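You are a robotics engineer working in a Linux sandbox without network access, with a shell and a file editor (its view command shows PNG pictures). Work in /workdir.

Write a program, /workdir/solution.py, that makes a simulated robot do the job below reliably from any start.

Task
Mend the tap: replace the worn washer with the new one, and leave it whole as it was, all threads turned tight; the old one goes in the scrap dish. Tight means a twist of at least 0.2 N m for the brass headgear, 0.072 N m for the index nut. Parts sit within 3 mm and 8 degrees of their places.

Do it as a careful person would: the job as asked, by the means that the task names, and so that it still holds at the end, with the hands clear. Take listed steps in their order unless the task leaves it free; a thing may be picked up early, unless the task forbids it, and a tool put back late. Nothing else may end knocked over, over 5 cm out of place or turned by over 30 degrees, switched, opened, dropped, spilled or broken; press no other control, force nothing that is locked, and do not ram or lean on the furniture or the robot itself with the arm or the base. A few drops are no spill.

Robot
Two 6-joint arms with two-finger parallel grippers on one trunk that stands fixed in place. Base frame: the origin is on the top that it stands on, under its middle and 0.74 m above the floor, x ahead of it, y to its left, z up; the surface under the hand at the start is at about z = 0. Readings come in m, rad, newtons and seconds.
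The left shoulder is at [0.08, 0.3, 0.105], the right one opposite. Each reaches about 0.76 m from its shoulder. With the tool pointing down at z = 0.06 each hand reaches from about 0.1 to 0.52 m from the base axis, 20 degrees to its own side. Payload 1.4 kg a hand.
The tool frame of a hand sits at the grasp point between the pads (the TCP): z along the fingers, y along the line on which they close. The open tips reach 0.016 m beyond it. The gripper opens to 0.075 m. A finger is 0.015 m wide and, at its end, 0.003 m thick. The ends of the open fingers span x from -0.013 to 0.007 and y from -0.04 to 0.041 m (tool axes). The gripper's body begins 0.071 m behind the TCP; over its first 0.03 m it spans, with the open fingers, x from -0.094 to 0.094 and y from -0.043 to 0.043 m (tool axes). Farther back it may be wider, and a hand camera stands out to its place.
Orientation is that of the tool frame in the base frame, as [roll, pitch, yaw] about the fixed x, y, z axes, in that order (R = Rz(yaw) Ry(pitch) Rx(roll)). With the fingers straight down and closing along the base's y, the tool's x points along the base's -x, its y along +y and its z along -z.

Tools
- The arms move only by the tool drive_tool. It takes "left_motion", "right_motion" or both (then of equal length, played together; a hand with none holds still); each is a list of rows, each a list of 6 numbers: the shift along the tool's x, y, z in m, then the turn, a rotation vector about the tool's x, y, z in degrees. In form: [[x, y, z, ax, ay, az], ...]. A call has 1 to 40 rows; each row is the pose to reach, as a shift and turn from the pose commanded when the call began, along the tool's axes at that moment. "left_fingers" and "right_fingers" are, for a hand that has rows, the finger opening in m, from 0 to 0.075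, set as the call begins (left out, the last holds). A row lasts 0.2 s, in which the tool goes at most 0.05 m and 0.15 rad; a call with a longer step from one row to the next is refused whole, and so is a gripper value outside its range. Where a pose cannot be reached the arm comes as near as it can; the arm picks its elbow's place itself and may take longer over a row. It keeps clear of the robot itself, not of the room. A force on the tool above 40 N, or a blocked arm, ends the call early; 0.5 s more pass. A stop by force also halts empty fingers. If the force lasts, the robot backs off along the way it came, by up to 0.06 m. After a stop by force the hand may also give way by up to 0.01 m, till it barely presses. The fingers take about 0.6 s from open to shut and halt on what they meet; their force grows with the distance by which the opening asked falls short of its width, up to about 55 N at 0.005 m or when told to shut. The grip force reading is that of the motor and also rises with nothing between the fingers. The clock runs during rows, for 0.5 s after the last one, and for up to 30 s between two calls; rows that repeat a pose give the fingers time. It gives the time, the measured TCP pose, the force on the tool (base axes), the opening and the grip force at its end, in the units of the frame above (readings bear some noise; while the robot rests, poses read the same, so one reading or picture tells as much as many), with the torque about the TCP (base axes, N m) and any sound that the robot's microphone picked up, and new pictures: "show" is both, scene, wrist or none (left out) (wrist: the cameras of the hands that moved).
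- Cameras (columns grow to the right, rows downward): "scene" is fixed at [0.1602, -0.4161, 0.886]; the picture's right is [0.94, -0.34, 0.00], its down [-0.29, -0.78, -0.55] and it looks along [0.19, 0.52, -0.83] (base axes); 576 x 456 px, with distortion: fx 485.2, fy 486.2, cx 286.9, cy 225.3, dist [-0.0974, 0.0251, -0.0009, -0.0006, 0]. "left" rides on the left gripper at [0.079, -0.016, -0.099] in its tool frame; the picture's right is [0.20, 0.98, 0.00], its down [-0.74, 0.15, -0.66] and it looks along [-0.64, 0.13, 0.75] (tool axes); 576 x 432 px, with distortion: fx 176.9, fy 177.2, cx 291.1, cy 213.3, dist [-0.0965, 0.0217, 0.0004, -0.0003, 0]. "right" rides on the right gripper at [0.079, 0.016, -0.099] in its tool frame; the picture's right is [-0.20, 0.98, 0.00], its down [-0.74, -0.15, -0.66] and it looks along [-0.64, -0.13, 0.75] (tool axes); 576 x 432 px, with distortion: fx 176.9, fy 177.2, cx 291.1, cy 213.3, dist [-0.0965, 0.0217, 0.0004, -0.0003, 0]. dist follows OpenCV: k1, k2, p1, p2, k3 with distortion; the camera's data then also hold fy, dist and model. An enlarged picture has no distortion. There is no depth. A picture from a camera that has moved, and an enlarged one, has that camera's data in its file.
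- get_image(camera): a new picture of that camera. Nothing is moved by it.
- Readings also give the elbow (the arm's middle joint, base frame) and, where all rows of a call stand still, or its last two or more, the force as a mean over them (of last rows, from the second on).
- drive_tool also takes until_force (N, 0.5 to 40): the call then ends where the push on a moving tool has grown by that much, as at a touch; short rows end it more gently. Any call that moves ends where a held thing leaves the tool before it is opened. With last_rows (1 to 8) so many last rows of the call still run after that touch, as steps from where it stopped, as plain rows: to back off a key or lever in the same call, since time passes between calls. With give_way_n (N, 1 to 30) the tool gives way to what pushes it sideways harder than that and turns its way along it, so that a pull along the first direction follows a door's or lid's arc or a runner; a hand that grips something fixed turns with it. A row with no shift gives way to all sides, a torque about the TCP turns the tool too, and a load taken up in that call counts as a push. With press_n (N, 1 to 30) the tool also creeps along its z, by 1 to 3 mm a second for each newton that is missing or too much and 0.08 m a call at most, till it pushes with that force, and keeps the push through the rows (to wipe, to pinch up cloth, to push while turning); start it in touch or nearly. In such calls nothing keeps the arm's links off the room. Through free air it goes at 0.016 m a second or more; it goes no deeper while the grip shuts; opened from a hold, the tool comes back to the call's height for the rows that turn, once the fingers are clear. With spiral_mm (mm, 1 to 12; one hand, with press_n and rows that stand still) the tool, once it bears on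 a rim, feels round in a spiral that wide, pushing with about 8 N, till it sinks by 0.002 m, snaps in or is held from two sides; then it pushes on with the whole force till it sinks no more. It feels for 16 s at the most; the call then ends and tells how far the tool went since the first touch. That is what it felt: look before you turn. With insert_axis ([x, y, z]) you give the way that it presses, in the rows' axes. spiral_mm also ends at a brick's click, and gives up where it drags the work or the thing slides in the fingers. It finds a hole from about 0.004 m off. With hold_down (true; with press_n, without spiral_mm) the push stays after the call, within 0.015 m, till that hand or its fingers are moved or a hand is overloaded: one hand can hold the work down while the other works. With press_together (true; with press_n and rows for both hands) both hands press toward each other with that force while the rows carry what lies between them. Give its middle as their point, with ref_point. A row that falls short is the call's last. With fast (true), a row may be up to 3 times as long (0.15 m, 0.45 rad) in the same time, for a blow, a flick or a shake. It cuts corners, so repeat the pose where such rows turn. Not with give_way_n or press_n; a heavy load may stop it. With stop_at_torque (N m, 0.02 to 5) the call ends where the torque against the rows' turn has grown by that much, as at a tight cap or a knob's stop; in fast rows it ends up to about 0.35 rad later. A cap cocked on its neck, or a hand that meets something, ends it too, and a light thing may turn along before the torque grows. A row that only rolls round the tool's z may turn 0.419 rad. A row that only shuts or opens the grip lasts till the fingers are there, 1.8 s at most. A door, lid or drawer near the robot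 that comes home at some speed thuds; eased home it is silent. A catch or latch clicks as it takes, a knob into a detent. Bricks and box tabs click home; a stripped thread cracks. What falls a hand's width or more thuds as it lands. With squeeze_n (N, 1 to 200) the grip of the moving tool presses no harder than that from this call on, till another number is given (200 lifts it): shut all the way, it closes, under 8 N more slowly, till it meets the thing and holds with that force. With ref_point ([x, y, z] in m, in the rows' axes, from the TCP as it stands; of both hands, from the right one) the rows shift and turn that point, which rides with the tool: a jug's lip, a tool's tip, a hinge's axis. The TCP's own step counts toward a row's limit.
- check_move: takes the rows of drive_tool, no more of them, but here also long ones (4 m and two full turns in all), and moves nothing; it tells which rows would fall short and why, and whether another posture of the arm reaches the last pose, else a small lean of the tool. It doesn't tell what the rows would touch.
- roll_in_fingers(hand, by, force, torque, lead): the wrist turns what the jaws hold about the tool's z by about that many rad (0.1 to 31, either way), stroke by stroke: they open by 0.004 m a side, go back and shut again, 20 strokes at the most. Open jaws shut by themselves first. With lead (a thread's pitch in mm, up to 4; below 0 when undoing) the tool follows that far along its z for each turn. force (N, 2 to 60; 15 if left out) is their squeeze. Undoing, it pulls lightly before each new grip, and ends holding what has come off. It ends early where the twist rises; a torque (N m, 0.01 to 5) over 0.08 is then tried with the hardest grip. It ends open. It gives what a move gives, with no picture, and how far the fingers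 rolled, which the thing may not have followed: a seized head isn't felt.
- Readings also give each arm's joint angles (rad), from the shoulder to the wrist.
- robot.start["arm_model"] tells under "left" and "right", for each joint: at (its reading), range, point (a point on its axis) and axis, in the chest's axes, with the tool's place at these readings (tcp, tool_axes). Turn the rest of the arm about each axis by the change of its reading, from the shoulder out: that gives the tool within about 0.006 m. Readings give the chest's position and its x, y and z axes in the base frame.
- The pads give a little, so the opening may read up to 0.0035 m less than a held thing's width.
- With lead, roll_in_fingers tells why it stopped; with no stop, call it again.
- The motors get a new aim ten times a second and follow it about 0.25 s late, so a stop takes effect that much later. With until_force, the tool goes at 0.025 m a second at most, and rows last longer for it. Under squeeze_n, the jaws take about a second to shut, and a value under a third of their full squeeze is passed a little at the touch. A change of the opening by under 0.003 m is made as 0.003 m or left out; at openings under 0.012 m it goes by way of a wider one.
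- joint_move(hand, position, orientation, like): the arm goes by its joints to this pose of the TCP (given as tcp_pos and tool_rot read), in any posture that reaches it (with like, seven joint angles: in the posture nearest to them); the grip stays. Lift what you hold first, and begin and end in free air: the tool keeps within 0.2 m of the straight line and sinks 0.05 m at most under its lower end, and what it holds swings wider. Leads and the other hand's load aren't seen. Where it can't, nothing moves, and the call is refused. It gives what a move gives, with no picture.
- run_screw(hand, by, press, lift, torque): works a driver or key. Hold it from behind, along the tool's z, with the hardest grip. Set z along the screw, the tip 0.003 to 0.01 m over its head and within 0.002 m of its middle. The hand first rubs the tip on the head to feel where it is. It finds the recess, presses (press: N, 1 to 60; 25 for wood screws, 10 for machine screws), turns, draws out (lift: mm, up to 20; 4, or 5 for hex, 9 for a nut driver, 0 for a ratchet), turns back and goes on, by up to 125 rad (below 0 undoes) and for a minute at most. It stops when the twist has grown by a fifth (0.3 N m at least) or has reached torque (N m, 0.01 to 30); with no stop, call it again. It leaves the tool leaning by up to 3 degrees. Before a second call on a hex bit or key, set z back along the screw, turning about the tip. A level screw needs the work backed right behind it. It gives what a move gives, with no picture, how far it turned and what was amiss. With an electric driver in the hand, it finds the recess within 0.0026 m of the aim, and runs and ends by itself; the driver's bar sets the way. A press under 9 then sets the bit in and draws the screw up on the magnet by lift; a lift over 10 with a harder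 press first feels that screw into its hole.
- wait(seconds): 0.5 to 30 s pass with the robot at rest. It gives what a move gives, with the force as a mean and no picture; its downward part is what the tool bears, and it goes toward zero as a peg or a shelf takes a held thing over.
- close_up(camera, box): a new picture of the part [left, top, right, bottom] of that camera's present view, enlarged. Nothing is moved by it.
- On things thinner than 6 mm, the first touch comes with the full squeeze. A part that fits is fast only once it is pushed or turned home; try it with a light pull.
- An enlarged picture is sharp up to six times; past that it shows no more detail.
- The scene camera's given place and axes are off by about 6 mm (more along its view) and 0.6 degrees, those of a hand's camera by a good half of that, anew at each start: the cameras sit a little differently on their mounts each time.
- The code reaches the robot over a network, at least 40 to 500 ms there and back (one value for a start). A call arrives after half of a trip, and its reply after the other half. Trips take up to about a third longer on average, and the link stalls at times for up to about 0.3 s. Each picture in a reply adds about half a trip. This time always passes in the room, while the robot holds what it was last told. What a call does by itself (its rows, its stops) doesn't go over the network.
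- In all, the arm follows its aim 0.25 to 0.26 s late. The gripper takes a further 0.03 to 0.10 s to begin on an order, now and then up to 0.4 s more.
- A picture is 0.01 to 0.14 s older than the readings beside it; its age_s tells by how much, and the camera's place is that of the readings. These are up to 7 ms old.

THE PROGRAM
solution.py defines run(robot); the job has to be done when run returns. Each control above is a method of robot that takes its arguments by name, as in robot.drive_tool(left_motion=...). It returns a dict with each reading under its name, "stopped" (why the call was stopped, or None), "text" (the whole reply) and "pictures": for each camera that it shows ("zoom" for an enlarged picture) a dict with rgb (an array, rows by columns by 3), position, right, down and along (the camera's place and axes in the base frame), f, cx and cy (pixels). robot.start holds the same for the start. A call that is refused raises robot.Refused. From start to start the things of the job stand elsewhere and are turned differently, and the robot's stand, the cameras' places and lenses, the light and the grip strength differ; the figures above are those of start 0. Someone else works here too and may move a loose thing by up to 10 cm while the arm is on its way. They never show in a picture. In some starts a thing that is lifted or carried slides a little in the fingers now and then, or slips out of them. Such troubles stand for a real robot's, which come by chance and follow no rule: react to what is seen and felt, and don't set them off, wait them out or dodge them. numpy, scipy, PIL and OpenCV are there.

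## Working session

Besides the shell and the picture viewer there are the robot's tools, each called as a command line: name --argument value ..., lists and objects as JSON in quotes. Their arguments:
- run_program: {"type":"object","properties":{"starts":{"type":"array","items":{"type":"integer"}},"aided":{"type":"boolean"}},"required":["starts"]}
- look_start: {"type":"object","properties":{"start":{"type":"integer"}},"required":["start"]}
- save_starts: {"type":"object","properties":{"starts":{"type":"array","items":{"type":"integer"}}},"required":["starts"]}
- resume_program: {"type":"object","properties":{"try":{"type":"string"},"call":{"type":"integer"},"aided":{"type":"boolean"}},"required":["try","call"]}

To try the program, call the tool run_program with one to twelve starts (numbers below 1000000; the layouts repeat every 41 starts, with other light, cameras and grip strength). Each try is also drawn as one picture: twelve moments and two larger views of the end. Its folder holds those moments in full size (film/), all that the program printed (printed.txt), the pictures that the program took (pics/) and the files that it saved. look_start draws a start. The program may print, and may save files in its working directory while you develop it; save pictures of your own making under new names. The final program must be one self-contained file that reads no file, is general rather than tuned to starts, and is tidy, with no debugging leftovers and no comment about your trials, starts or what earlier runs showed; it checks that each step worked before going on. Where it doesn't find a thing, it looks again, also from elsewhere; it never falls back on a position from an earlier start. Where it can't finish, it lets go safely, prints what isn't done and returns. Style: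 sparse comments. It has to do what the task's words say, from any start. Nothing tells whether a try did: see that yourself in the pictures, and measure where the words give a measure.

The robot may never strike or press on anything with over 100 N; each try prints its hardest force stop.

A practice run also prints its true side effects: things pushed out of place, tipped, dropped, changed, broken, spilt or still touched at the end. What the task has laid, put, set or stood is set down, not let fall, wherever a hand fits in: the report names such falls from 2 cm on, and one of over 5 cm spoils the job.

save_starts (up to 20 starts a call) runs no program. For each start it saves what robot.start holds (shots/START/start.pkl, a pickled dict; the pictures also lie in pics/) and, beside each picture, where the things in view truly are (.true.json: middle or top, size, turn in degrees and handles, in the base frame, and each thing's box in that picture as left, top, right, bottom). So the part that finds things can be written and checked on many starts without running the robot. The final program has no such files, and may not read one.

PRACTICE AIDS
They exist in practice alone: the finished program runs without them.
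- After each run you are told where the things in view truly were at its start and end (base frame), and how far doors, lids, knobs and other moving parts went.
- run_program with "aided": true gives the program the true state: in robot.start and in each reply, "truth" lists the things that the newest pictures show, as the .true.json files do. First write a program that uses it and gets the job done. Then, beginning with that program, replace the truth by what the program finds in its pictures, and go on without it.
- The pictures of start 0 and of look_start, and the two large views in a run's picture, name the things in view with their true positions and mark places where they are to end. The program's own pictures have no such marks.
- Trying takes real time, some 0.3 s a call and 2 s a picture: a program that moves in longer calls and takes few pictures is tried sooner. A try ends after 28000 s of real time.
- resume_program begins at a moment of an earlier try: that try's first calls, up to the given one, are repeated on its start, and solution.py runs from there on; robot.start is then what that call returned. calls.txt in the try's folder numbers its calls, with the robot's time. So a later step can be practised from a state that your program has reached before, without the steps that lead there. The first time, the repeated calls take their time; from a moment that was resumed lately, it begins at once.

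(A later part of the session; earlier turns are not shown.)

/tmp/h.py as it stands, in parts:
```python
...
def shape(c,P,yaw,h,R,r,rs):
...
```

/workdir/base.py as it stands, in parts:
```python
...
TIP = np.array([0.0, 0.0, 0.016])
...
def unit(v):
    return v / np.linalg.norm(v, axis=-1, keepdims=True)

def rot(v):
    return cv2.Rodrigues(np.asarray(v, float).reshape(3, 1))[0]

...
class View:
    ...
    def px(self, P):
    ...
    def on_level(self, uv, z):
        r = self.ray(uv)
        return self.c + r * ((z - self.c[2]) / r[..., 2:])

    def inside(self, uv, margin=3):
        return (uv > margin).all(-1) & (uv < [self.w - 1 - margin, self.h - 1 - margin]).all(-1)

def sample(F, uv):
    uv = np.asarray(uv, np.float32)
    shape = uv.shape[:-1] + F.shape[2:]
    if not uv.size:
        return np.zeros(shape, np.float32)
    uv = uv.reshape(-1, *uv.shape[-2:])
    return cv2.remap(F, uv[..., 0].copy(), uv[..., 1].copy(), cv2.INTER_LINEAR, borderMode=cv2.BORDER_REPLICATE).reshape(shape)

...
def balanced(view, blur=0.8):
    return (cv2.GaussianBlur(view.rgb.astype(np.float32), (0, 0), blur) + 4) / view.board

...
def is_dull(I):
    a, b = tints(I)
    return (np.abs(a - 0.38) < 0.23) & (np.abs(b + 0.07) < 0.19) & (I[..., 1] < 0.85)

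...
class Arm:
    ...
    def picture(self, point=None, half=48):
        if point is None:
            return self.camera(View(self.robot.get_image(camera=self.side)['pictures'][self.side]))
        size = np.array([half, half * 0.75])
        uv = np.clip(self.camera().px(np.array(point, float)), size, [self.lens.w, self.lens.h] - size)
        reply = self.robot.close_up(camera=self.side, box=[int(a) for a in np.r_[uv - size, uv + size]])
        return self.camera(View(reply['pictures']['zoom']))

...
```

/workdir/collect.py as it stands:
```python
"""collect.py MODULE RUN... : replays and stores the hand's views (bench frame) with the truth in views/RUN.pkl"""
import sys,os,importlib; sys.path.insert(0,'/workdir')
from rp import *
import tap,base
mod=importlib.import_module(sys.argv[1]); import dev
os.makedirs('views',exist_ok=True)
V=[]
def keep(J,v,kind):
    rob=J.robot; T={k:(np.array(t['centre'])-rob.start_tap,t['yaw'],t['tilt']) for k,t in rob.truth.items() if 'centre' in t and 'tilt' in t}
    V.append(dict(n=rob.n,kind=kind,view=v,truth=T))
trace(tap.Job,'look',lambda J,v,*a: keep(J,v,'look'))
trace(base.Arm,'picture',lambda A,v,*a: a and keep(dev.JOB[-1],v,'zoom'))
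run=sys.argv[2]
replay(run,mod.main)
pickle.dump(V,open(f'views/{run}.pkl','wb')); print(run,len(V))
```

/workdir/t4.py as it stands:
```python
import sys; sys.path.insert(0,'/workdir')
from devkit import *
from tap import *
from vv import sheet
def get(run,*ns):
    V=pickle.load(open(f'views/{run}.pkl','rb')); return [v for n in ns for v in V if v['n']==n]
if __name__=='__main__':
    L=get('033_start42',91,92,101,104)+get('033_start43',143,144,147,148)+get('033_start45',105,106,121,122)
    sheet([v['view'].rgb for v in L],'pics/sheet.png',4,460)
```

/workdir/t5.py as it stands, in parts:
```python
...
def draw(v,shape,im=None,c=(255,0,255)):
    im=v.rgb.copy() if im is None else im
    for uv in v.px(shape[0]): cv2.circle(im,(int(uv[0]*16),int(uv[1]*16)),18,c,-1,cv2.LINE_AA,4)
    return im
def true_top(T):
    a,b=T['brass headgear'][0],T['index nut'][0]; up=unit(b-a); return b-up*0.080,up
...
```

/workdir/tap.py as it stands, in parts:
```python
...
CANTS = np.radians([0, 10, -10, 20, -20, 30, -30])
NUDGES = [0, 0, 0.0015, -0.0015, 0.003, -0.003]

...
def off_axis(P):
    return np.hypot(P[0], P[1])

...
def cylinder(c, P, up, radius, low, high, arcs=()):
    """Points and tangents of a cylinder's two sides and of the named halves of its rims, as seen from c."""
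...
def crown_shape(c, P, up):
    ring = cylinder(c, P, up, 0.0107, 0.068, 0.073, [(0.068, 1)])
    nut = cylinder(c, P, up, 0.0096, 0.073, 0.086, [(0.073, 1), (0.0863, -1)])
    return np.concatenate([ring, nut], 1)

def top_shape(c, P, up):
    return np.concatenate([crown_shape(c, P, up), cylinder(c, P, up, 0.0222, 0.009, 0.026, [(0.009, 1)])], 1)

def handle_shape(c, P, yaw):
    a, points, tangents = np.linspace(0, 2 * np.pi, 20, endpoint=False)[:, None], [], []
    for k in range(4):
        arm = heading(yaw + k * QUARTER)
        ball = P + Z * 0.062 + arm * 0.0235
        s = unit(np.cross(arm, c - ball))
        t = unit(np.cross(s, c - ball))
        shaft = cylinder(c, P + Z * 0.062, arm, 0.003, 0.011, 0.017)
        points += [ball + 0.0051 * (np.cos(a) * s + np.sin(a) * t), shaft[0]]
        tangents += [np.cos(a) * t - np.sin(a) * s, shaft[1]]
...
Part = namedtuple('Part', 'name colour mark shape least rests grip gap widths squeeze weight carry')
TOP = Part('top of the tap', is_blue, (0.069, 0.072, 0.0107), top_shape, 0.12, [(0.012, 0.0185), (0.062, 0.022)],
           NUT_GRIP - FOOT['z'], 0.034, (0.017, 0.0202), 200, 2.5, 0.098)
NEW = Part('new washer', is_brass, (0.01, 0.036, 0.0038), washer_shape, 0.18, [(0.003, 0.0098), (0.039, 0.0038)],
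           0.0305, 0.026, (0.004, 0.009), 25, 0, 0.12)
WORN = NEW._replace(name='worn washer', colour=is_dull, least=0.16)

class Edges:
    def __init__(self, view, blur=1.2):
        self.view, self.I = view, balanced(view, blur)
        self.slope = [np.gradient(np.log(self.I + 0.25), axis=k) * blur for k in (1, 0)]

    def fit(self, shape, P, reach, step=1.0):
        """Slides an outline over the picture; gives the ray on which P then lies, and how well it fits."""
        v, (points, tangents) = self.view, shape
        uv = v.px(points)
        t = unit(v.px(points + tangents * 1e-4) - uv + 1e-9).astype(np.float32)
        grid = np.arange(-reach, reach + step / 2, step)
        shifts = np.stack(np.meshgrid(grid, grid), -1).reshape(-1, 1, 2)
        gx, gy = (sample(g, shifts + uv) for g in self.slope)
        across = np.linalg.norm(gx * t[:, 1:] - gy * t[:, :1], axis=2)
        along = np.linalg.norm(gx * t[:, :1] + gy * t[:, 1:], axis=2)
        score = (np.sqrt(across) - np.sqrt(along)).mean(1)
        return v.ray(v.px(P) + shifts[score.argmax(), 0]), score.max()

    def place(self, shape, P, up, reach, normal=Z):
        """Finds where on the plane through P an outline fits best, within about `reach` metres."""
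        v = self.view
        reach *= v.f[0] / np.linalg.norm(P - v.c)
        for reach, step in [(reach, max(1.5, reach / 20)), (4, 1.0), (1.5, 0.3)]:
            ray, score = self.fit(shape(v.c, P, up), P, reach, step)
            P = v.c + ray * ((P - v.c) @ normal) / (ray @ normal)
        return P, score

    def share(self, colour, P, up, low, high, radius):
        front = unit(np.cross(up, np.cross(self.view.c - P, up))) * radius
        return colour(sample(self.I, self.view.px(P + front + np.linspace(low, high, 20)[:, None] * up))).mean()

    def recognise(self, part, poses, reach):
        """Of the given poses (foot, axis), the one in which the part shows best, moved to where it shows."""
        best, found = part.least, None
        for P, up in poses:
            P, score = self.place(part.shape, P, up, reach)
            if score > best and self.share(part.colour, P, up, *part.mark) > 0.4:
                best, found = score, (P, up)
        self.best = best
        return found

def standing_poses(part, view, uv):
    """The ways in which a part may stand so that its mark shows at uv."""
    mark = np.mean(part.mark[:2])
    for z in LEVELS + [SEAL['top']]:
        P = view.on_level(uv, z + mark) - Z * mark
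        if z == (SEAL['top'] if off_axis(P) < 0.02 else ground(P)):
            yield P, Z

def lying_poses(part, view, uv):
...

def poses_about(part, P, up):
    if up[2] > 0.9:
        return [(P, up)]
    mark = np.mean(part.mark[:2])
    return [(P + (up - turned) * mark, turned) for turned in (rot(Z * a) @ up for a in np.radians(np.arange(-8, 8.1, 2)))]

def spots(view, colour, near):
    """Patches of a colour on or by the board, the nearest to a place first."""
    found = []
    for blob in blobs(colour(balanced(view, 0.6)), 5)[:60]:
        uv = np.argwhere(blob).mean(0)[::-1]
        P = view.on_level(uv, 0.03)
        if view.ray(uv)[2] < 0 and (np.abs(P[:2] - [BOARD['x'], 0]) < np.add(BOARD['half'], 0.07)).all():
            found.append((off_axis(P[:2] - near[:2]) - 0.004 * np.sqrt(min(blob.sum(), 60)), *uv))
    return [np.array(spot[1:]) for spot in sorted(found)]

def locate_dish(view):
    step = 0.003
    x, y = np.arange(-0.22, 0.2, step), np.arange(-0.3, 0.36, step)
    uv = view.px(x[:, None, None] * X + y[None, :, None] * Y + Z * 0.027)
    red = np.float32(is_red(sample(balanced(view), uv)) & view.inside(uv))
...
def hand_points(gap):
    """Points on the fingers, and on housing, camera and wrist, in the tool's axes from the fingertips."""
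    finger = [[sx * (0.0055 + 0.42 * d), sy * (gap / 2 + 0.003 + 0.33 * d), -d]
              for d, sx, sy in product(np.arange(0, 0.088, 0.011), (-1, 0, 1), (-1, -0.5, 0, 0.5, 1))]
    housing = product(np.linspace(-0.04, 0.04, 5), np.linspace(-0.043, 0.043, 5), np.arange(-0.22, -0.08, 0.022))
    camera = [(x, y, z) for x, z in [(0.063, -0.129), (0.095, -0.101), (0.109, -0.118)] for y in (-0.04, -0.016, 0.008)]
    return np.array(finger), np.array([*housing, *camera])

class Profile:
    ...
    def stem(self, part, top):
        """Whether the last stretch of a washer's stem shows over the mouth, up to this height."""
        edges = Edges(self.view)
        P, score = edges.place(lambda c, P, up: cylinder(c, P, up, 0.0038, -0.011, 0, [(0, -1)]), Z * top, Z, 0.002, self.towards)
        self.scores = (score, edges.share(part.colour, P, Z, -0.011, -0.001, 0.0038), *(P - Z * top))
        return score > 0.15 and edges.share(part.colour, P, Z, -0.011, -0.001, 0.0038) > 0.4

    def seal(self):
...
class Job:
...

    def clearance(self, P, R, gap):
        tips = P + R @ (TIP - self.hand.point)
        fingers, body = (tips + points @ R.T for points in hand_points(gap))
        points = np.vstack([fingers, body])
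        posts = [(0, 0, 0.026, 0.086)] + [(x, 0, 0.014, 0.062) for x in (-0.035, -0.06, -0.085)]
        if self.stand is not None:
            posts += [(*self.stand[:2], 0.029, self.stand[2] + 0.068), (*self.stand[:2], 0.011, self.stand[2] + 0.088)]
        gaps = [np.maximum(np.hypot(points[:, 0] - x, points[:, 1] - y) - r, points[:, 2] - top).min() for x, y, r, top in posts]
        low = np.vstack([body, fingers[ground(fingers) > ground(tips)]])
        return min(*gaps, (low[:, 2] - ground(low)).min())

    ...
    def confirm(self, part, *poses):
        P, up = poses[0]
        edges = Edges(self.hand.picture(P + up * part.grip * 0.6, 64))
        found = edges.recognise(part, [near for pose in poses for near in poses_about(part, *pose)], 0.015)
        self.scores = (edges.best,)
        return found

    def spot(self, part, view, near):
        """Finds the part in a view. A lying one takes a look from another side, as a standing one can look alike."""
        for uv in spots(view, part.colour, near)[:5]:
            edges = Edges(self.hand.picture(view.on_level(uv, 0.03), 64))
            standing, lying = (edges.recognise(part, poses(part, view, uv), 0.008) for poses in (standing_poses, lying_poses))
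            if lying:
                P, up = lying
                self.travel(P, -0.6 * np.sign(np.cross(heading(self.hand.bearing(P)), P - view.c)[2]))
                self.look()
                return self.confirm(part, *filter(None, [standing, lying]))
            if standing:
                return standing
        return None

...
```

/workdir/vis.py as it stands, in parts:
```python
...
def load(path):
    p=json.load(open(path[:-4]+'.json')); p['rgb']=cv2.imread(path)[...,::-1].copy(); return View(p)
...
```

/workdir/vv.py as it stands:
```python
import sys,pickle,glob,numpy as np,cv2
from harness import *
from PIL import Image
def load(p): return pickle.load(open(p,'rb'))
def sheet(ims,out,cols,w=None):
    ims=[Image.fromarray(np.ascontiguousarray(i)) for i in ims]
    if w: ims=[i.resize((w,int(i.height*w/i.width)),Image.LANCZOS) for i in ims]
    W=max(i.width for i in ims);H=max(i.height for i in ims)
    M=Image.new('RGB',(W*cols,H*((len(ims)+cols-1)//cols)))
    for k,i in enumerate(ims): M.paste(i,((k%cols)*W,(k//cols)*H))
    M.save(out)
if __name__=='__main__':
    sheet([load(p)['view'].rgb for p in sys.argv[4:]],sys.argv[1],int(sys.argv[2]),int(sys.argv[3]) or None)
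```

View /workdir/pics/sheet.png

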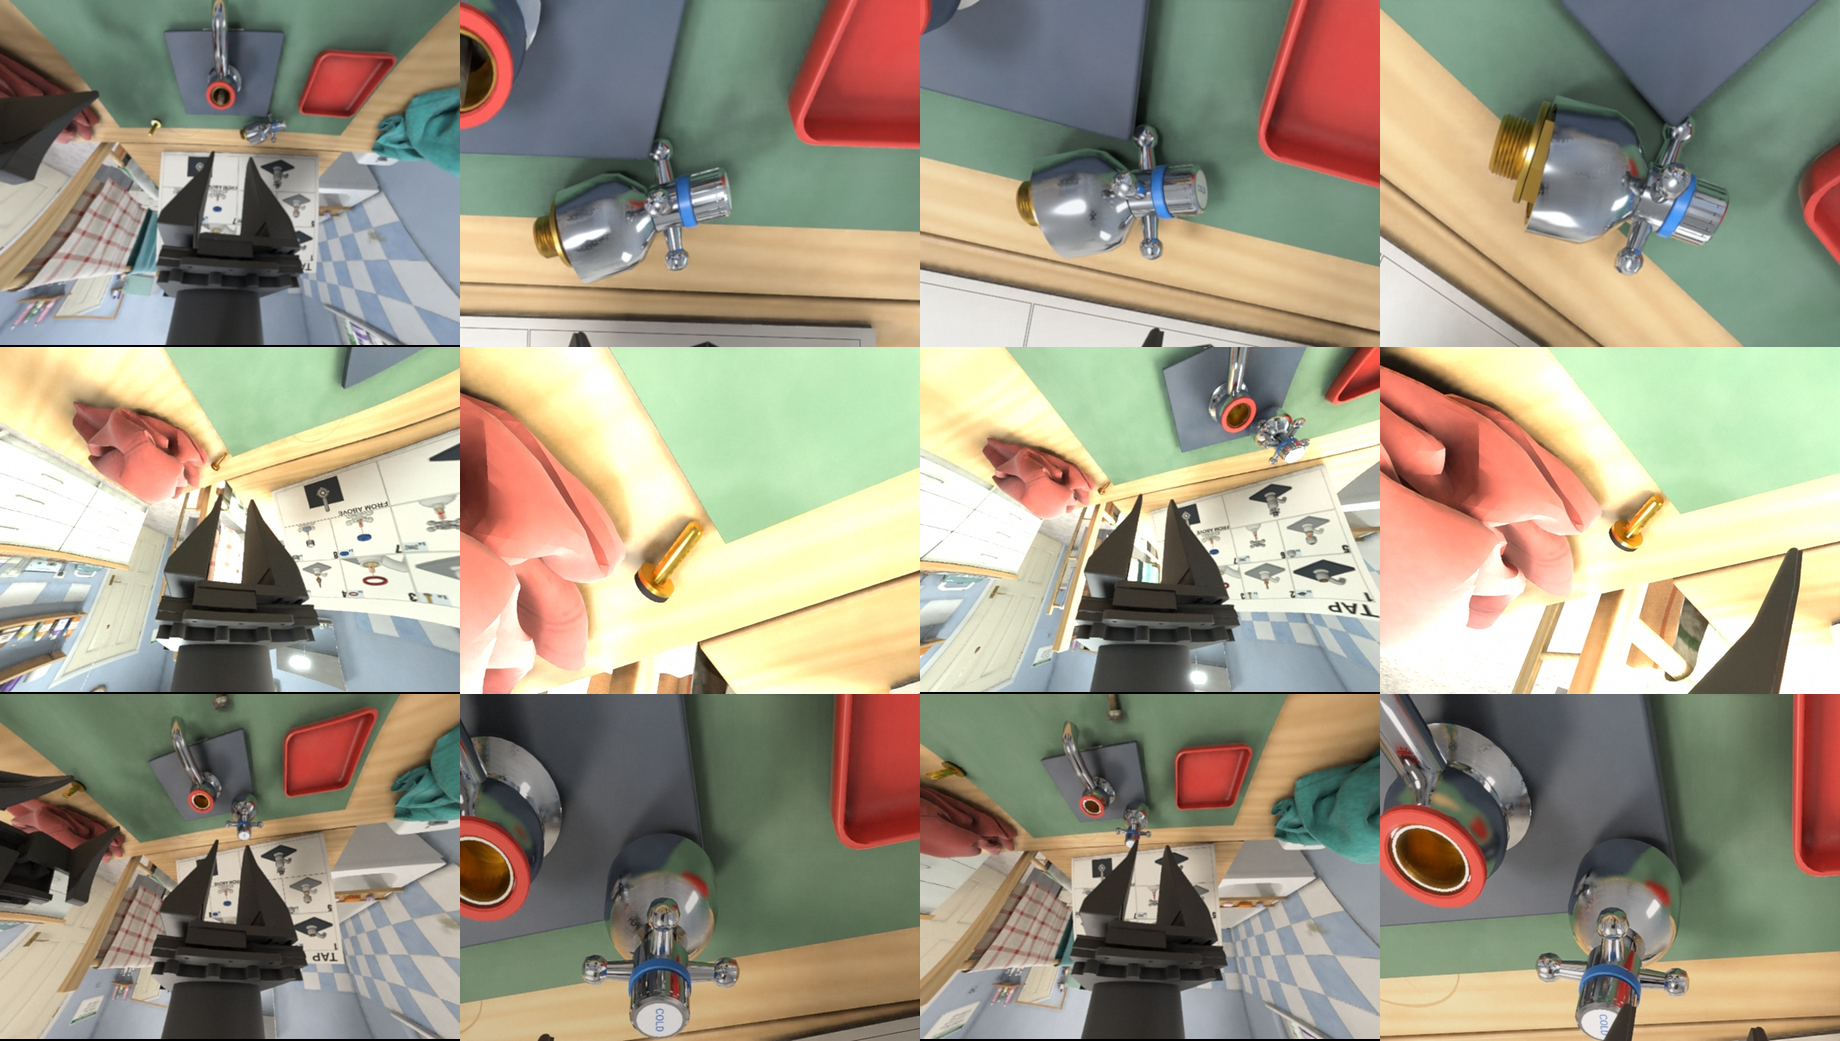

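```bash
cd /workdir && cp tap.py tap_v4.py && cp base.py base_v4.py && cat rp.py && (for r in 44 47 48 50; do python collect.py dev 034_start$r 2>&1 | tail -1 & done; wait); nproc
```

```text
"""replay helper: python rp.py RUN  -> Job with all Profiles in PROF"""
import sys; sys.path.insert(0,'/workdir')
from devkit import *
from vv import sheet
import tap
PROF=[]
trace(tap.Job,'profile',lambda J,r,*a,**k: PROF.append((J.robot.n,r)))
def shown(p,masks=True):
    im=np.clip(p.I*p.view.board,0,255).astype(np.uint8)[::-1].copy()
    if masks:
        for f,c in [(tap.is_red,(255,255,0)),(tap.is_blue,(0,255,255)),(tap.is_brass,(255,0,255))]:
            cs,_=cv2.findContours(f(p.I)[::-1].astype(np.uint8),cv2.RETR_LIST,cv2.CHAIN_APPROX_NONE); cv2.drawContours(im,cs,-1,c,1)
    return im
def replay(run,main,quiet=True):
    rob=Rec(None,f'/workdir/runs/{run}/log.pkl',quiet=quiet)
    out=sys.stdout
    if quiet: sys.stdout=open('/dev/null','w')
    try: main(rob)
    except (End,Exception) as e: print('ended:',repr(e),file=out)
    sys.stdout=out
    return rob
034_start44 32
034_start48 36
034_start50 33
034_start47 38
2
```

```bash
cd /workdir && python - <<'E'
s=open('tap.py').read()
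s=s.replace('''def top_shape(c, P, up):
    return np.concatenate([crown_shape(c, P, up), cylinder(c, P, up, 0.0222, 0.009, 0.026, [(0.009, 1)])], 1)
''','''def top_shape(c, P, up):
    if up[2] > 0.9:
        return np.concatenate([crown_shape(c, P, up), cylinder(c, P, up, 0.0222, 0.009, 0.026, [(0.009, 1)])], 1)
    loose = cylinder(c, P, up, 0.0222, 0.017, 0.028)
    return np.concatenate([crown_shape(c, P, up), loose, cylinder(c, P, up, 0.01, 0, 0.006, [(0, 1)])], 1)

def mark_points(c, P, up, low, high, radius):
    """Points on the near side of a stretch of a cylinder."""
    s = unit(np.cross(up, c - P))
    a, h = np.tile([-0.6, 0, 0.6], 7)[:, None], np.linspace(low, high, 21)[:, None]
    return P + h * up + radius * (np.cos(a) * np.cross(s, up) + np.sin(a) * s)
''')
a=s.index('class Edges:'); b=s.index('def standing_poses')
s=s[:a]+'''class Edges:
    def __init__(self, view, colour=None, blur=1.2):
        self.view, I = view, balanced(view, blur)
        self.slope = [np.gradient(np.log(I + 0.25), axis=k) * blur for k in (1, 0)]
        self.mask = colour and np.float32(colour(I))

    def fit(self, shape, P, reach, step=1.0, mark=None):
        """Slides an outline, and points that should have the colour, over the picture.

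        Gives the ray on which P then lies, and how well it fits."""
        v, (points, tangents) = self.view, shape
        uv = v.px(points)
        t = unit(v.px(points + tangents * 1e-4) - uv + 1e-9).astype(np.float32)
        grid = np.arange(-reach, reach + step / 2, step)
        shifts = np.stack(np.meshgrid(grid, grid), -1).reshape(-1, 1, 2)
        gx, gy = (sample(g, shifts + uv) for g in self.slope)
        across = np.linalg.norm(gx * t[:, 1:] - gy * t[:, :1], axis=2)
        along = np.linalg.norm(gx * t[:, :1] + gy * t[:, 1:], axis=2)
        score = (np.sqrt(across) - np.sqrt(along)).mean(1)
        if mark is not None:
            score *= np.minimum(sample(self.mask, shifts + v.px(mark)).mean(1) / 0.5, 1)
        return v.ray(v.px(P) + shifts[score.argmax(), 0]), score.max()

    def place(self, shape, P, up, reach, normal=Z, mark=None):
        """Finds where on the plane through P an outline fits best, within about `reach` metres."""
        v = self.view
        reach *= v.f[0] / np.linalg.norm(P - v.c)
        for reach, step in [(reach, max(1.5, reach / 20)), (4, 1.0), (1.5, 0.3)]:
            ray, score = self.fit(shape(v.c, P, up), P, reach, step, mark and mark_points(v.c, P, up, *mark))
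            P = v.c + ray * ((P - v.c) @ normal) / (ray @ normal)
        return P, score

def recognise(part, view, poses, reach):
    """Of the given poses (foot, axis), the one in which the part shows best, moved to where it shows."""
    edges, best, found = Edges(view, part.colour), part.least, None
    for P, up in poses:
        P, score = edges.place(part.shape, P, up, reach, mark=part.mark)
        if score > best:
            best, found = score, (P, up)
    return found

'''+s[b:]
s=s.replace('''        edges = Edges(self.view)
        P, score = edges.place(lambda c, P, up: cylinder(c, P, up, 0.0038, -0.011, 0, [(0, -1)]), Z * top, Z, 0.002, self.towards)
        self.scores = (score, edges.share(part.colour, P, Z, -0.011, -0.001, 0.0038), *(P - Z * top))
        return score > 0.15 and edges.share(part.colour, P, Z, -0.011, -0.001, 0.0038) > 0.4
''','''        def end(c, P, up):
            return cylinder(c, P, up, 0.0038, -0.011, 0, [(0, -1)])
        P, score = Edges(self.view, part.colour).place(end, Z * top, Z, 0.002, self.towards, (-0.011, -0.001, 0.0038))
        self.scores = (score, 0, *(P - Z * top))
        return score > 0.15
''')
s=s.replace('''        edges = Edges(self.hand.picture(P + up * part.grip * 0.6, 64))
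        found = edges.recognise(part, [near for pose in poses for near in poses_about(part, *pose)], 0.015)
        self.scores = (edges.best,)
        return found
''','''        view = self.hand.picture(P + up * part.grip * 0.6, 64)
        return recognise(part, view, [near for pose in poses for near in poses_about(part, *pose)], 0.015)
''')
s=s.replace('''            edges = Edges(self.hand.picture(view.on_level(uv, 0.03), 64))
            standing, lying = (edges.recognise(part, poses(part, view, uv), 0.008) for poses in (standing_poses, lying_poses))
''','''            close = self.hand.picture(view.on_level(uv, 0.03), 64)
            standing, lying = (recognise(part, close, poses(part, view, uv), 0.008) for poses in (standing_poses, lying_poses))
''')
open('tap.py','w').write(s)
E
cat > t8.py <<'E'
from t5 import *
import time
def truth_of(part,T):
    if part is TOP: return true_top(T)
    c,yaw,tilt=T[part.name]
    return c,(yaw,tilt)
def ranked(part,v,poses,reach=0.008):
    e=Edges(v,part.colour)
    return sorted([(*e.place(part.shape,Q,u,reach,mark=part.mark),u) for Q,u in poses],key=lambda r:-r[1])
def az(u): return int(np.degrees(np.arctan2(u[1],u[0])))
if __name__=='__main__':
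    ims=[]
    for d in get('033_start42',92,101,104,116,117)+get('033_start46',*range(200,240)):
        if d['kind']!='zoom': continue
        v=d['view']; P,up=true_top(d['truth']); uv=v.px(P+up*0.0705)
        if not v.inside(uv): continue
        t=time.process_time()
        L=ranked(TOP,v,lying_poses(TOP,v,uv)); St=ranked(TOP,v,standing_poses(TOP,v,uv))
        print(d['n'],'true',P*1000,az(up),int(up[2]*100),'| lying',[(round(float(s),3),az(u),int(u[2]*100),np.round((Q+u*.078-P-up*.078)*1000).tolist()) for Q,s,u in L[:3]],'| st',[round(float(s),3) for Q,s,u in St],len(L),f'{time.process_time()-t:.1f}s')
        ims.append(draw(v,top_shape(v.c,L[0][0],L[0][2])))
    sheet(ims[:9],'pics/sheet.png',3,500)
E
python t8.py
```

```text
92 true [102.67  30.63  23.8 ] 115 12 | lying [(0.12, 119, 6, [0.0, 1.0, -2.0]), (0.109, 130, 25, [-4.0, 2.0, 1.0]), (0.089, 140, 25, [1.0, 4.0, 1.0])] | st [0.027, 0.018] 35 0.7s
101 true [102.67  30.63  23.8 ] 115 12 | lying [(0.126, 119, 6, [-0.0, -2.0, -2.0]), (0.109, 130, 25, [-2.0, -2.0, 1.0]), (0.072, 140, 25, [-1.0, -1.0, 1.0])] | st [0.047] 36 0.7s
104 true [102.67  30.63  23.8 ] 115 12 | lying [(0.091, 119, 6, [-2.0, 1.0, -2.0]), (0.083, 130, 25, [-7.0, -1.0, 1.0]), (0.074, 110, 6, [-0.0, 3.0, -2.0])] | st [-0.0] 35 0.7s
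116 true [102.67  30.63  23.8 ] 115 12 | lying [(0.113, 119, 6, [-2.0, 0.0, -2.0]), (0.063, 150, 25, [4.0, 6.0, 1.0]), (0.063, 110, 6, [0.0, 0.0, -2.0])] | st [0.014] 35 0.6s
117 true [102.67  30.63  23.8 ] 115 12 | lying [(0.114, 119, 6, [-2.0, 0.0, -2.0]), (0.061, 110, 6, [0.0, 2.0, -2.0]), (0.059, 90, 6, [8.0, 3.0, -2.0])] | st [0.012] 35 0.6s
```

View /workdir/pics/sheet.png

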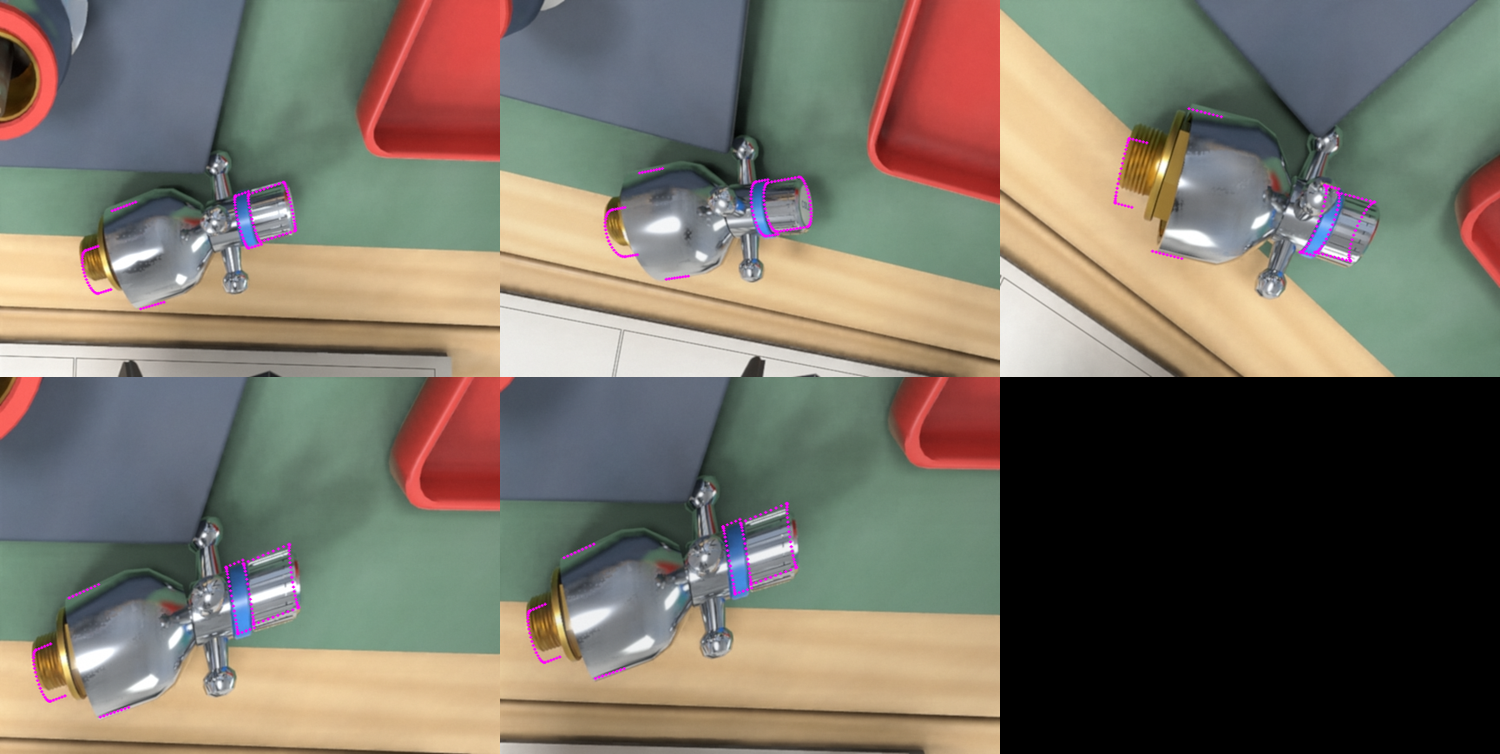

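```bash
cd /workdir && python - <<'E'
s=open('tap.py').read()
a=s.index('def recognise'); b=s.index('def standing_poses')
s=s[:a]+s[b:]
a=s.index('def poses_about'); b=s.index('def spots')
s=s[:a]+'''def poses_about(part, P, up):
    if up[2] > 0.9:
        return [(P, up)]
    turned = (rot(Z * a) @ unit(up + Z * rise) for a, rise in product(np.radians(np.arange(-8, 8.1, 2)), (-0.08, 0, 0.08)))
    return [(P + (up - axis) * np.mean(part.mark[:2]), axis) for axis in turned]

def recognise(part, view, poses, reach):
    """Of the given poses (foot, axis), the one in which the part shows best, moved to where it shows."""
    edges = Edges(view, part.colour)

    def best(poses, reach):
        fits = [(*edges.place(part.shape, P, up, reach, mark=part.mark), up) for P, up in poses]
        return max(fits, key=lambda fit: fit[1], default=(Z, 0, Z))
    P, score, up = best(poses, reach)
    if score > part.least / 3:
        P, score, up = best(poses_about(part, P, up), 0.003)
    edges.best = SCORES[0] = score
    return (P, up) if score > part.least else None

'''+s[b:]
s=s.replace('''        return recognise(part, view, [near for pose in poses for near in poses_about(part, *pose)], 0.015)
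''','''        return recognise(part, view, poses, 0.015)
''')
s=s.replace("NUDGES = [","SCORES = [0]\nNUDGES = [")
s=s.replace("    edges.best = SCORES[0] = score\n","    SCORES[0] = score\n")
open('tap.py','w').write(s)
E
cat > t9.py <<'E'
from t8 import *
import glob
def true_pose(part,T):
    if part is TOP: return true_top(T)
    k='new washer' if part is NEW else 'worn washer'
    c,yaw,tilt=T[k]
    if tilt<10: return c-Z*0.02,Z
    return c,None
for f in sorted(glob.glob('views/*.pkl')):
    for d in pickle.load(open(f,'rb')):
        if d['kind']!='zoom': continue
        v=d['view']
        for part in (TOP,NEW,WORN):
            try: P,up=true_pose(part,d['truth'])
            except KeyError: continue
            M=P if up is None else P+up*np.mean(part.mark[:2]); uv=v.px(M)
            if not v.inside(uv,60) or (up is not None and up[2]>.9 and (off_axis(P)<0.02 or P[2]>0.03)): continue
            p=part._replace(least=0.03); out=[]
            for poses in (standing_poses,lying_poses):
                r=recognise(p,v,poses(p,v,uv),0.008)
                out.append('none' if r is None else f'{SCORES[0]:.3f} err {(r[0]+r[1]*(0.02 if up is None else np.mean(part.mark[:2]))-M)*1000} az {az(r[1])} {r[1][2]:.2f}')
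            print(f[6:-4],d['n'],part.name[:4],'LYING' if up is None or up[2]<.9 else 'stand','|',' | '.join(out))
E
python t9.py
```

```text
033_start42 92 top  LYING | none | 0.189 err [ 0.14  1.19 -1.19] az 117 0.15
033_start42 93 top  LYING | none | 0.191 err [-0.12  1.16 -1.19] az 117 0.15
033_start42 98 top  LYING | none | 0.132 err [ 1.74  1.56 -1.19] az 114 0.07
033_start42 101 top  LYING | 0.047 err [-36.18   1.49  46.71] az 0 1.00 | 0.161 err [ 1.1  -1.73 -1.19] az 117 0.15
033_start42 104 top  LYING | none | 0.121 err [-2.1   0.57 -1.19] az 115 0.07
033_start42 109 top  LYING | none | none
033_start42 116 top  LYING | none | 0.149 err [-1.3   1.06 -1.19] az 117 0.15
033_start42 117 top  LYING | none | 0.139 err [-1.12  1.15 -1.19] az 117 0.15
033_start43 91 top  stand | 0.162 err [-1.03  0.02  0.  ] az 0 1.00 | 0.050 err [ 46.89  -3.15 -60.38] az 126 0.32
033_start43 113 worn stand | 0.229 err [ 1.51  1.29 -4.  ] az 0 1.00 | 0.152 err [  9.73   5.25 -20.53] az 25 -0.24
033_start43 120 new  stand | 0.284 err [1.14 0.87 0.  ] az 0 1.00 | 0.280 err [ 11.38  -8.16 -16.53] az -42 -0.17
033_start43 123 new  stand | 0.263 err [ 0.37  1.53 -0.  ] az 0 1.00 | 0.170 err [ 15.79   0.84 -16.53] az -2 -0.24
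033_start43 128 new  stand | 0.247 err [1.39 0.51 0.  ] az 0 1.00 | 0.201 err [ 13.69  -6.34 -16.53] az -28 -0.17
033_start43 144 new  LYING | 0.056 err [-6.63  7.05 13.  ] az 0 1.00 | 0.294 err [ 2.75  0.2  -0.03] az 114 -0.17
033_start43 145 new  LYING | 0.057 err [-5.72  6.32 13.  ] az 0 1.00 | 0.292 err [ 2.74  0.12 -0.03] az 114 -0.17
033_start43 148 new  LYING | 0.081 err [-11.6   14.36  13.  ] az 0 1.00 | 0.275 err [ 0.7   0.96 -0.03] az 114 -0.17
033_start45 85 top  stand | 0.185 err [-0.38 -0.14  0.  ] az 0 1.00 | 0.037 err [ 43.93 -16.75 -60.37] az 130 0.25
033_start45 106 top  stand | 0.204 err [ 0.68 -0.44  0.  ] az 0 1.00 | 0.065 err [ 54.51  -2.35 -60.37] az -117 0.32
033_start45 108 top  stand | 0.201 err [ 0.92 -0.19 -0.  ] az 0 1.00 | 0.068 err [ 51.15  -2.26 -60.38] az -115 0.32
033_start45 109 top  stand | 0.202 err [ 0.83 -0.29 -0.  ] az 0 1.00 | 0.068 err [ 51.33  -2.39 -60.38] az -115 0.32
033_start45 110 top  stand | 0.205 err [ 0.66 -0.56  0.  ] az 0 1.00 | 0.065 err [ 59.71 -19.15 -70.91] az 102 0.07
033_start45 115 top  stand | 0.137 err [ 0.5 -0.6  0. ] az 0 1.00 | 0.036 err [ 40.27  33.55 -60.37] az 144 0.32
033_start45 116 top  stand | 0.132 err [ 0.42 -0.64 -0.  ] az 0 1.00 | 0.039 err [ 41.7   32.93 -61.9 ] az -38 -0.01
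033_start45 118 top  stand | 0.114 err [-0.05 -0.36  0.  ] az 0 1.00 | 0.038 err [ 41.39  33.97 -61.9 ] az -50 -0.01
033_start45 119 top  stand | 0.110 err [ 0.16 -0.62  0.  ] az 0 1.00 | 0.063 err [ 41.65  32.81 -61.9 ] az -38 0.07
033_start45 122 top  stand | 0.224 err [ 0.74 -0.18  0.  ] az 0 1.00 | 0.076 err [ 69.81 -36.97 -70.91] az 90 0.07
033_start45 123 top  stand | 0.219 err [ 0.6  -0.27  0.  ] az 0 1.00 | 0.074 err [ 58.47 -31.1  -61.9 ] az 92 0.07
033_start45 136 top  stand | 0.254 err [0.98 0.05 0.  ] az 0 1.00 | 0.071 err [100.09 -62.07 -70.91] az 102 0.07
033_start45 137 top  stand | 0.254 err [1.11 0.12 0.  ] az 0 1.00 | 0.066 err [ 96.23 -59.14 -70.9 ] az 102 -0.01
033_start46 9 new  stand | 0.323 err [-3.74 -2.54  0.  ] az 0 1.00 | 0.255 err [  9.35 -10.07 -16.53] az -30 -0.09
033_start46 92 top  stand | 0.176 err [-0.39 -0.8   0.  ] az 0 1.00 | 0.055 err [ 48.14  -6.13 -60.38] az 117 0.32
033_start46 130 worn stand | 0.234 err [ 3.06  0.73 -4.  ] az 0 1.00 | 0.149 err [ 19.24   6.12 -20.53] az 17 -0.17
033_start46 136 new  stand | 0.240 err [ 1.77 -0.2   0.  ] az 0 1.00 | 0.207 err [ 13.27 -12.1  -16.53] az -46 -0.24
033_start46 141 new  stand | 0.333 err [ 1.84 -0.06 -0.  ] az 0 1.00 | 0.244 err [ 15.02  -7.58 -16.53] az -30 -0.09
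033_start46 185 top  stand | 0.168 err [-0.94 -0.69 -0.  ] az 0 1.00 | 0.039 err [ 42.74  -5.12 -60.37] az 128 0.25
033_start46 186 top  stand | 0.139 err [-0.99 -0.48  0.  ] az 0 1.00 | 0.037 err [ 43.22   6.98 -60.37] az -138 0.25
033_start46 191 top  stand | 0.194 err [-0.08  0.19 -0.  ] az 0 1.00 | 0.050 err [ 66.82  21.47 -72.44] az 86 -0.03
034_start44 9 new  stand | 0.327 err [-0.83 -1.2   0.  ] az 0 1.00 | 0.295 err [ 11.94  -8.39 -16.53] az -30 -0.09
034_start44 82 top  stand | 0.186 err [-1.49  0.7  -0.  ] az 0 1.00 | 0.045 err [ 41.85 -10.1  -60.37] az 116 0.32
034_start44 108 worn stand | 0.225 err [ 2.4   0.88 -4.  ] az 0 1.00 | 0.135 err [ 17.94   5.42 -20.53] az 16 -0.24
034_start44 114 new  stand | 0.324 err [1.28 0.04 0.  ] az 0 1.00 | 0.172 err [  7.07  -6.2  -16.53] az -48 -0.24
034_start44 119 new  stand | 0.300 err [ 1.13 -0.06  0.  ] az 0 1.00 | 0.236 err [ 13.77  -8.33 -16.53] az -34 -0.09
034_start44 155 top  stand | 0.178 err [-1.24 -0.16 -0.  ] az 0 1.00 | 0.040 err [ 41.56 -11.47 -60.37] az 114 0.25
034_start44 156 top  stand | 0.163 err [-1.46 -0.1   0.  ] az 0 1.00 | 0.043 err [ 39.16 -11.37 -60.38] az 104 0.25
034_start44 161 top  stand | 0.174 err [-0.22 -0.47  0.  ] az 0 1.00 | 0.087 err [ 57.7   12.15 -60.38] az 122 0.32
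034_start47 9 new  stand | 0.288 err [-0.65 -5.32  0.  ] az 0 1.00 | 0.276 err [  9.4  -15.39 -16.53] az -46 -0.09
034_start47 95 top  stand | 0.167 err [-2.65  2.76  0.  ] az 0 1.00 | 0.049 err [ 46.78  -2.41 -60.37] az 126 0.32
034_start47 119 worn stand | 0.195 err [ 2.21  0.49 -4.  ] az 0 1.00 | 0.135 err [ 17.52   6.43 -20.53] az 21 -0.24
034_start47 125 new  stand | 0.241 err [0.09 1.14 0.  ] az 0 1.00 | 0.122 err [  3.81 -15.39 -16.53] az -78 -0.24
034_start47 126 new  stand | 0.221 err [0.11 0.81 0.  ] az 0 1.00 | 0.118 err [  3.7  -15.2  -16.53] az -78 -0.24
034_start47 133 new  stand | 0.321 err [1.39 0.11 0.  ] az 0 1.00 | 0.160 err [  8.44  -5.42 -16.53] az -38 -0.24
034_start47 138 new  stand | 0.272 err [ 0.33 -0.65 -0.  ] az 0 1.00 | 0.231 err [ 12.25  -9.75 -16.53] az -38 -0.09
034_start47 172 top  stand | 0.172 err [ 0.06 -0.79  0.  ] az 0 1.00 | 0.035 err [ 37.83  -4.33 -61.9 ] az 94 0.15
034_start47 173 top  stand | 0.142 err [-0.85 -0.94  0.  ] az 0 1.00 | 0.034 err [ 38.08  -4.27 -61.91] az 94 0.15
034_start47 178 top  stand | 0.190 err [ 0.03 -0.61 -0.  ] az 0 1.00 | 0.074 err [ 56.46  35.8  -60.38] az -94 0.32
034_start48 89 top  stand | 0.184 err [ 0.4  -0.21  0.  ] az 0 1.00 | 0.062 err [ 51.59  -8.22 -60.37] az 124 0.25
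034_start48 115 worn stand | 0.232 err [ 2.45  1.05 -4.  ] az 0 1.00 | 0.139 err [ 18.17   7.49 -20.53] az 21 -0.17
034_start48 122 new  stand | 0.297 err [ 1.67 -0.35  0.  ] az 0 1.00 | 0.301 err [  8.88  -8.62 -21.53] az -50 -0.48
034_start48 125 new  stand | 0.294 err [1.39 0.44 0.  ] az 0 1.00 | 0.196 err [ 15.34  -1.88 -16.53] az -10 -0.24
034_start48 130 new  stand | 0.324 err [ 1.39  0.09 -0.  ] az 0 1.00 | 0.253 err [ 13.99  -7.78 -16.53] az -32 -0.09
034_start48 191 top  stand | 0.162 err [-0.16 -0.1  -0.  ] az 0 1.00 | 0.039 err [ 43.13   5.56 -60.37] az -144 0.32
034_start48 192 top  stand | 0.135 err [-1.11 -0.41  0.  ] az 0 1.00 | 0.039 err [ 43.26   5.67 -60.37] az -144 0.32
034_start48 197 top  stand | 0.198 err [ 0.25  0.37 -0.  ] az 0 1.00 | 0.091 err [ 58.03  32.87 -60.37] az -102 0.32
034_start50 9 new  stand | 0.353 err [-3.13  1.28  0.  ] az 0 1.00 | 0.291 err [ 10.81  -4.4  -16.53] az -21 -0.09
034_start50 86 top  stand | 0.196 err [ 0.4  -1.09  0.  ] az 0 1.00 | 0.106 err [ 50.49   6.66 -60.38] az -111 0.32
034_start50 107 worn stand | 0.225 err [ 3.    0.21 -4.  ] az 0 1.00 | 0.144 err [ 15.99   5.52 -20.53] az 21 -0.24
034_start50 113 new  stand | 0.348 err [1.37 0.47 0.  ] az 0 1.00 | 0.124 err [  7.43  -3.41 -16.53] az 150 -0.09
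034_start50 118 new  stand | 0.342 err [ 1.2  -0.07 -0.  ] az 0 1.00 | 0.274 err [ 14.2   -7.39 -16.53] az -30 -0.09
034_start50 152 top  stand | 0.179 err [ 0.21 -0.49  0.  ] az 0 1.00 | 0.052 err [ 45.32  -8.28 -60.38] az 126 0.32
034_start50 153 top  stand | 0.149 err [ 0.14 -0.59 -0.  ] az 0 1.00 | 0.046 err [ 44.24  -8.9  -60.37] az 114 0.32
034_start50 158 top  stand | 0.205 err [0.03 0.08 0.  ] az 0 1.00 | 0.055 err [ 78.5   16.89 -70.9 ] az 124 -0.01
```

```bash
cd /workdir && python - <<'E'
s=open('tap.py').read()
s=s.replace("top_shape, 0.12, [","top_shape, 0.1, [")
s=s.replace('''def spots(view, colour, near):
    """Patches of a colour on or by the board, the nearest to a place first."""
''','''def spots(view, colour, near, posts):
    """Patches of a colour on or by the board: the nearest to a place first, those on other things last."""
''')
s=s.replace('''            found.append((off_axis(P[:2] - near[:2]) - 0.004 * np.sqrt(min(blob.sum(), 60)), *uv))
    return [np.array(spot[1:]) for spot in sorted(found)]
''','''            covered = any(off_axis(view.on_level(uv, z)[:2] - [x, y]) < radius + 0.005
                          for x, y, radius, top in posts for z in np.linspace(0.025, top, 8))
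            found.append((covered, off_axis(P[:2] - near[:2]) - 0.004 * np.sqrt(min(blob.sum(), 60)), *uv))
    return [np.array(spot[2:]) for spot in sorted(found)]
''')
s=s.replace('''    def clearance(self, P, R, gap):
        tips = P + R @ (TIP - self.hand.point)
        fingers, body = (tips + points @ R.T for points in hand_points(gap))
        points = np.vstack([fingers, body])
        posts = [(0, 0, 0.026, 0.086)] + [(x, 0, 0.014, 0.062) for x in (-0.035, -0.06, -0.085)]
        if self.stand is not None:
            posts += [(*self.stand[:2], 0.029, self.stand[2] + 0.068), (*self.stand[:2], 0.011, self.stand[2] + 0.088)]
        gaps = [np.maximum(np.hypot(points[:, 0] - x, points[:, 1] - y) - r, points[:, 2] - top).min() for x, y, r, top in posts]
''','''    def posts(self):
        """The tap's body and spout and the parked top, as upright cylinders (x, y, radius, top)."""
        posts = [(0, 0, 0.026, 0.086)] + [(x, 0, 0.014, 0.062) for x in (-0.035, -0.06, -0.085)]
        if self.stand is not None:
            x, y, z = self.stand
            posts += [(x, y, 0.029, z + 0.068), (x, y, 0.011, z + 0.088)]
        return posts

    def clearance(self, P, R, gap):
        tips = P + R @ (TIP - self.hand.point)
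        fingers, body = (tips + points @ R.T for points in hand_points(gap))
        points = np.vstack([fingers, body])
        gaps = [np.maximum(np.hypot(*(points[:, :2] - [x, y]).T) - radius, points[:, 2] - top).min()
                for x, y, radius, top in self.posts()]
''')
s=s.replace("spots(view, part.colour, near)[:5]","spots(view, part.colour, near, self.posts() * (part is not TOP))[:5]")
open('tap.py','w').write(s)
E
cat > t10.py <<'E'
from t8 import *
posts=[(0, 0, 0.026, 0.086)] + [(x, 0, 0.014, 0.062) for x in (-0.035, -0.06, -0.085)]+[(.042,.055,.029,.091),(.042,.055,.011,.111)]
ims=[]
for d in get('033_start45',105,114,121,128,135,142,149):
    if d['kind']!='look': continue
    v=d['view']; c=d['truth']['worn washer'][0]; S=spots(v,is_dull,np.array([0,.05]),posts)
    print(d['n'],v.px(c),[np.round(s).tolist() for s in S[:6]],len(S))
    im=v.rgb.copy(); im[is_dull(balanced(v,.6))]=(255,0,255)
    for k,s in enumerate(S[:5]): cv2.putText(im,str(k),tuple(int(a)+5 for a in s),0,.6,(0,0,0),2)
    ims.append(im)
sheet(ims,'pics/sheet.png',3,576)
E
python t10.py
```

```text
105 [272.24 -19.91] [[256.0, 56.0], [276.0, 10.0], [410.0, 51.0], [375.0, 175.0], [532.0, 75.0], [436.0, 166.0]] 17
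114 [ 1819.11 -4641.24] [[460.0, 126.0], [191.0, 151.0], [466.0, 33.0], [494.0, 20.0], [375.0, 13.0], [445.0, 74.0]] 15
121 [239.5   -1.19] [[243.0, 18.0], [365.0, 97.0], [356.0, 187.0], [402.0, 184.0], [444.0, 158.0], [56.0, 131.0]] 22
128 [  6208.19 -10714.45] [[484.0, 97.0], [538.0, 98.0], [492.0, 121.0], [505.0, 125.0], [447.0, 143.0], [488.0, 20.0]] 10
135 [190.83  50.13] [[171.0, 91.0], [191.0, 51.0], [291.0, 137.0], [331.0, 161.0], [292.0, 204.0], [363.0, 180.0]] 21
```

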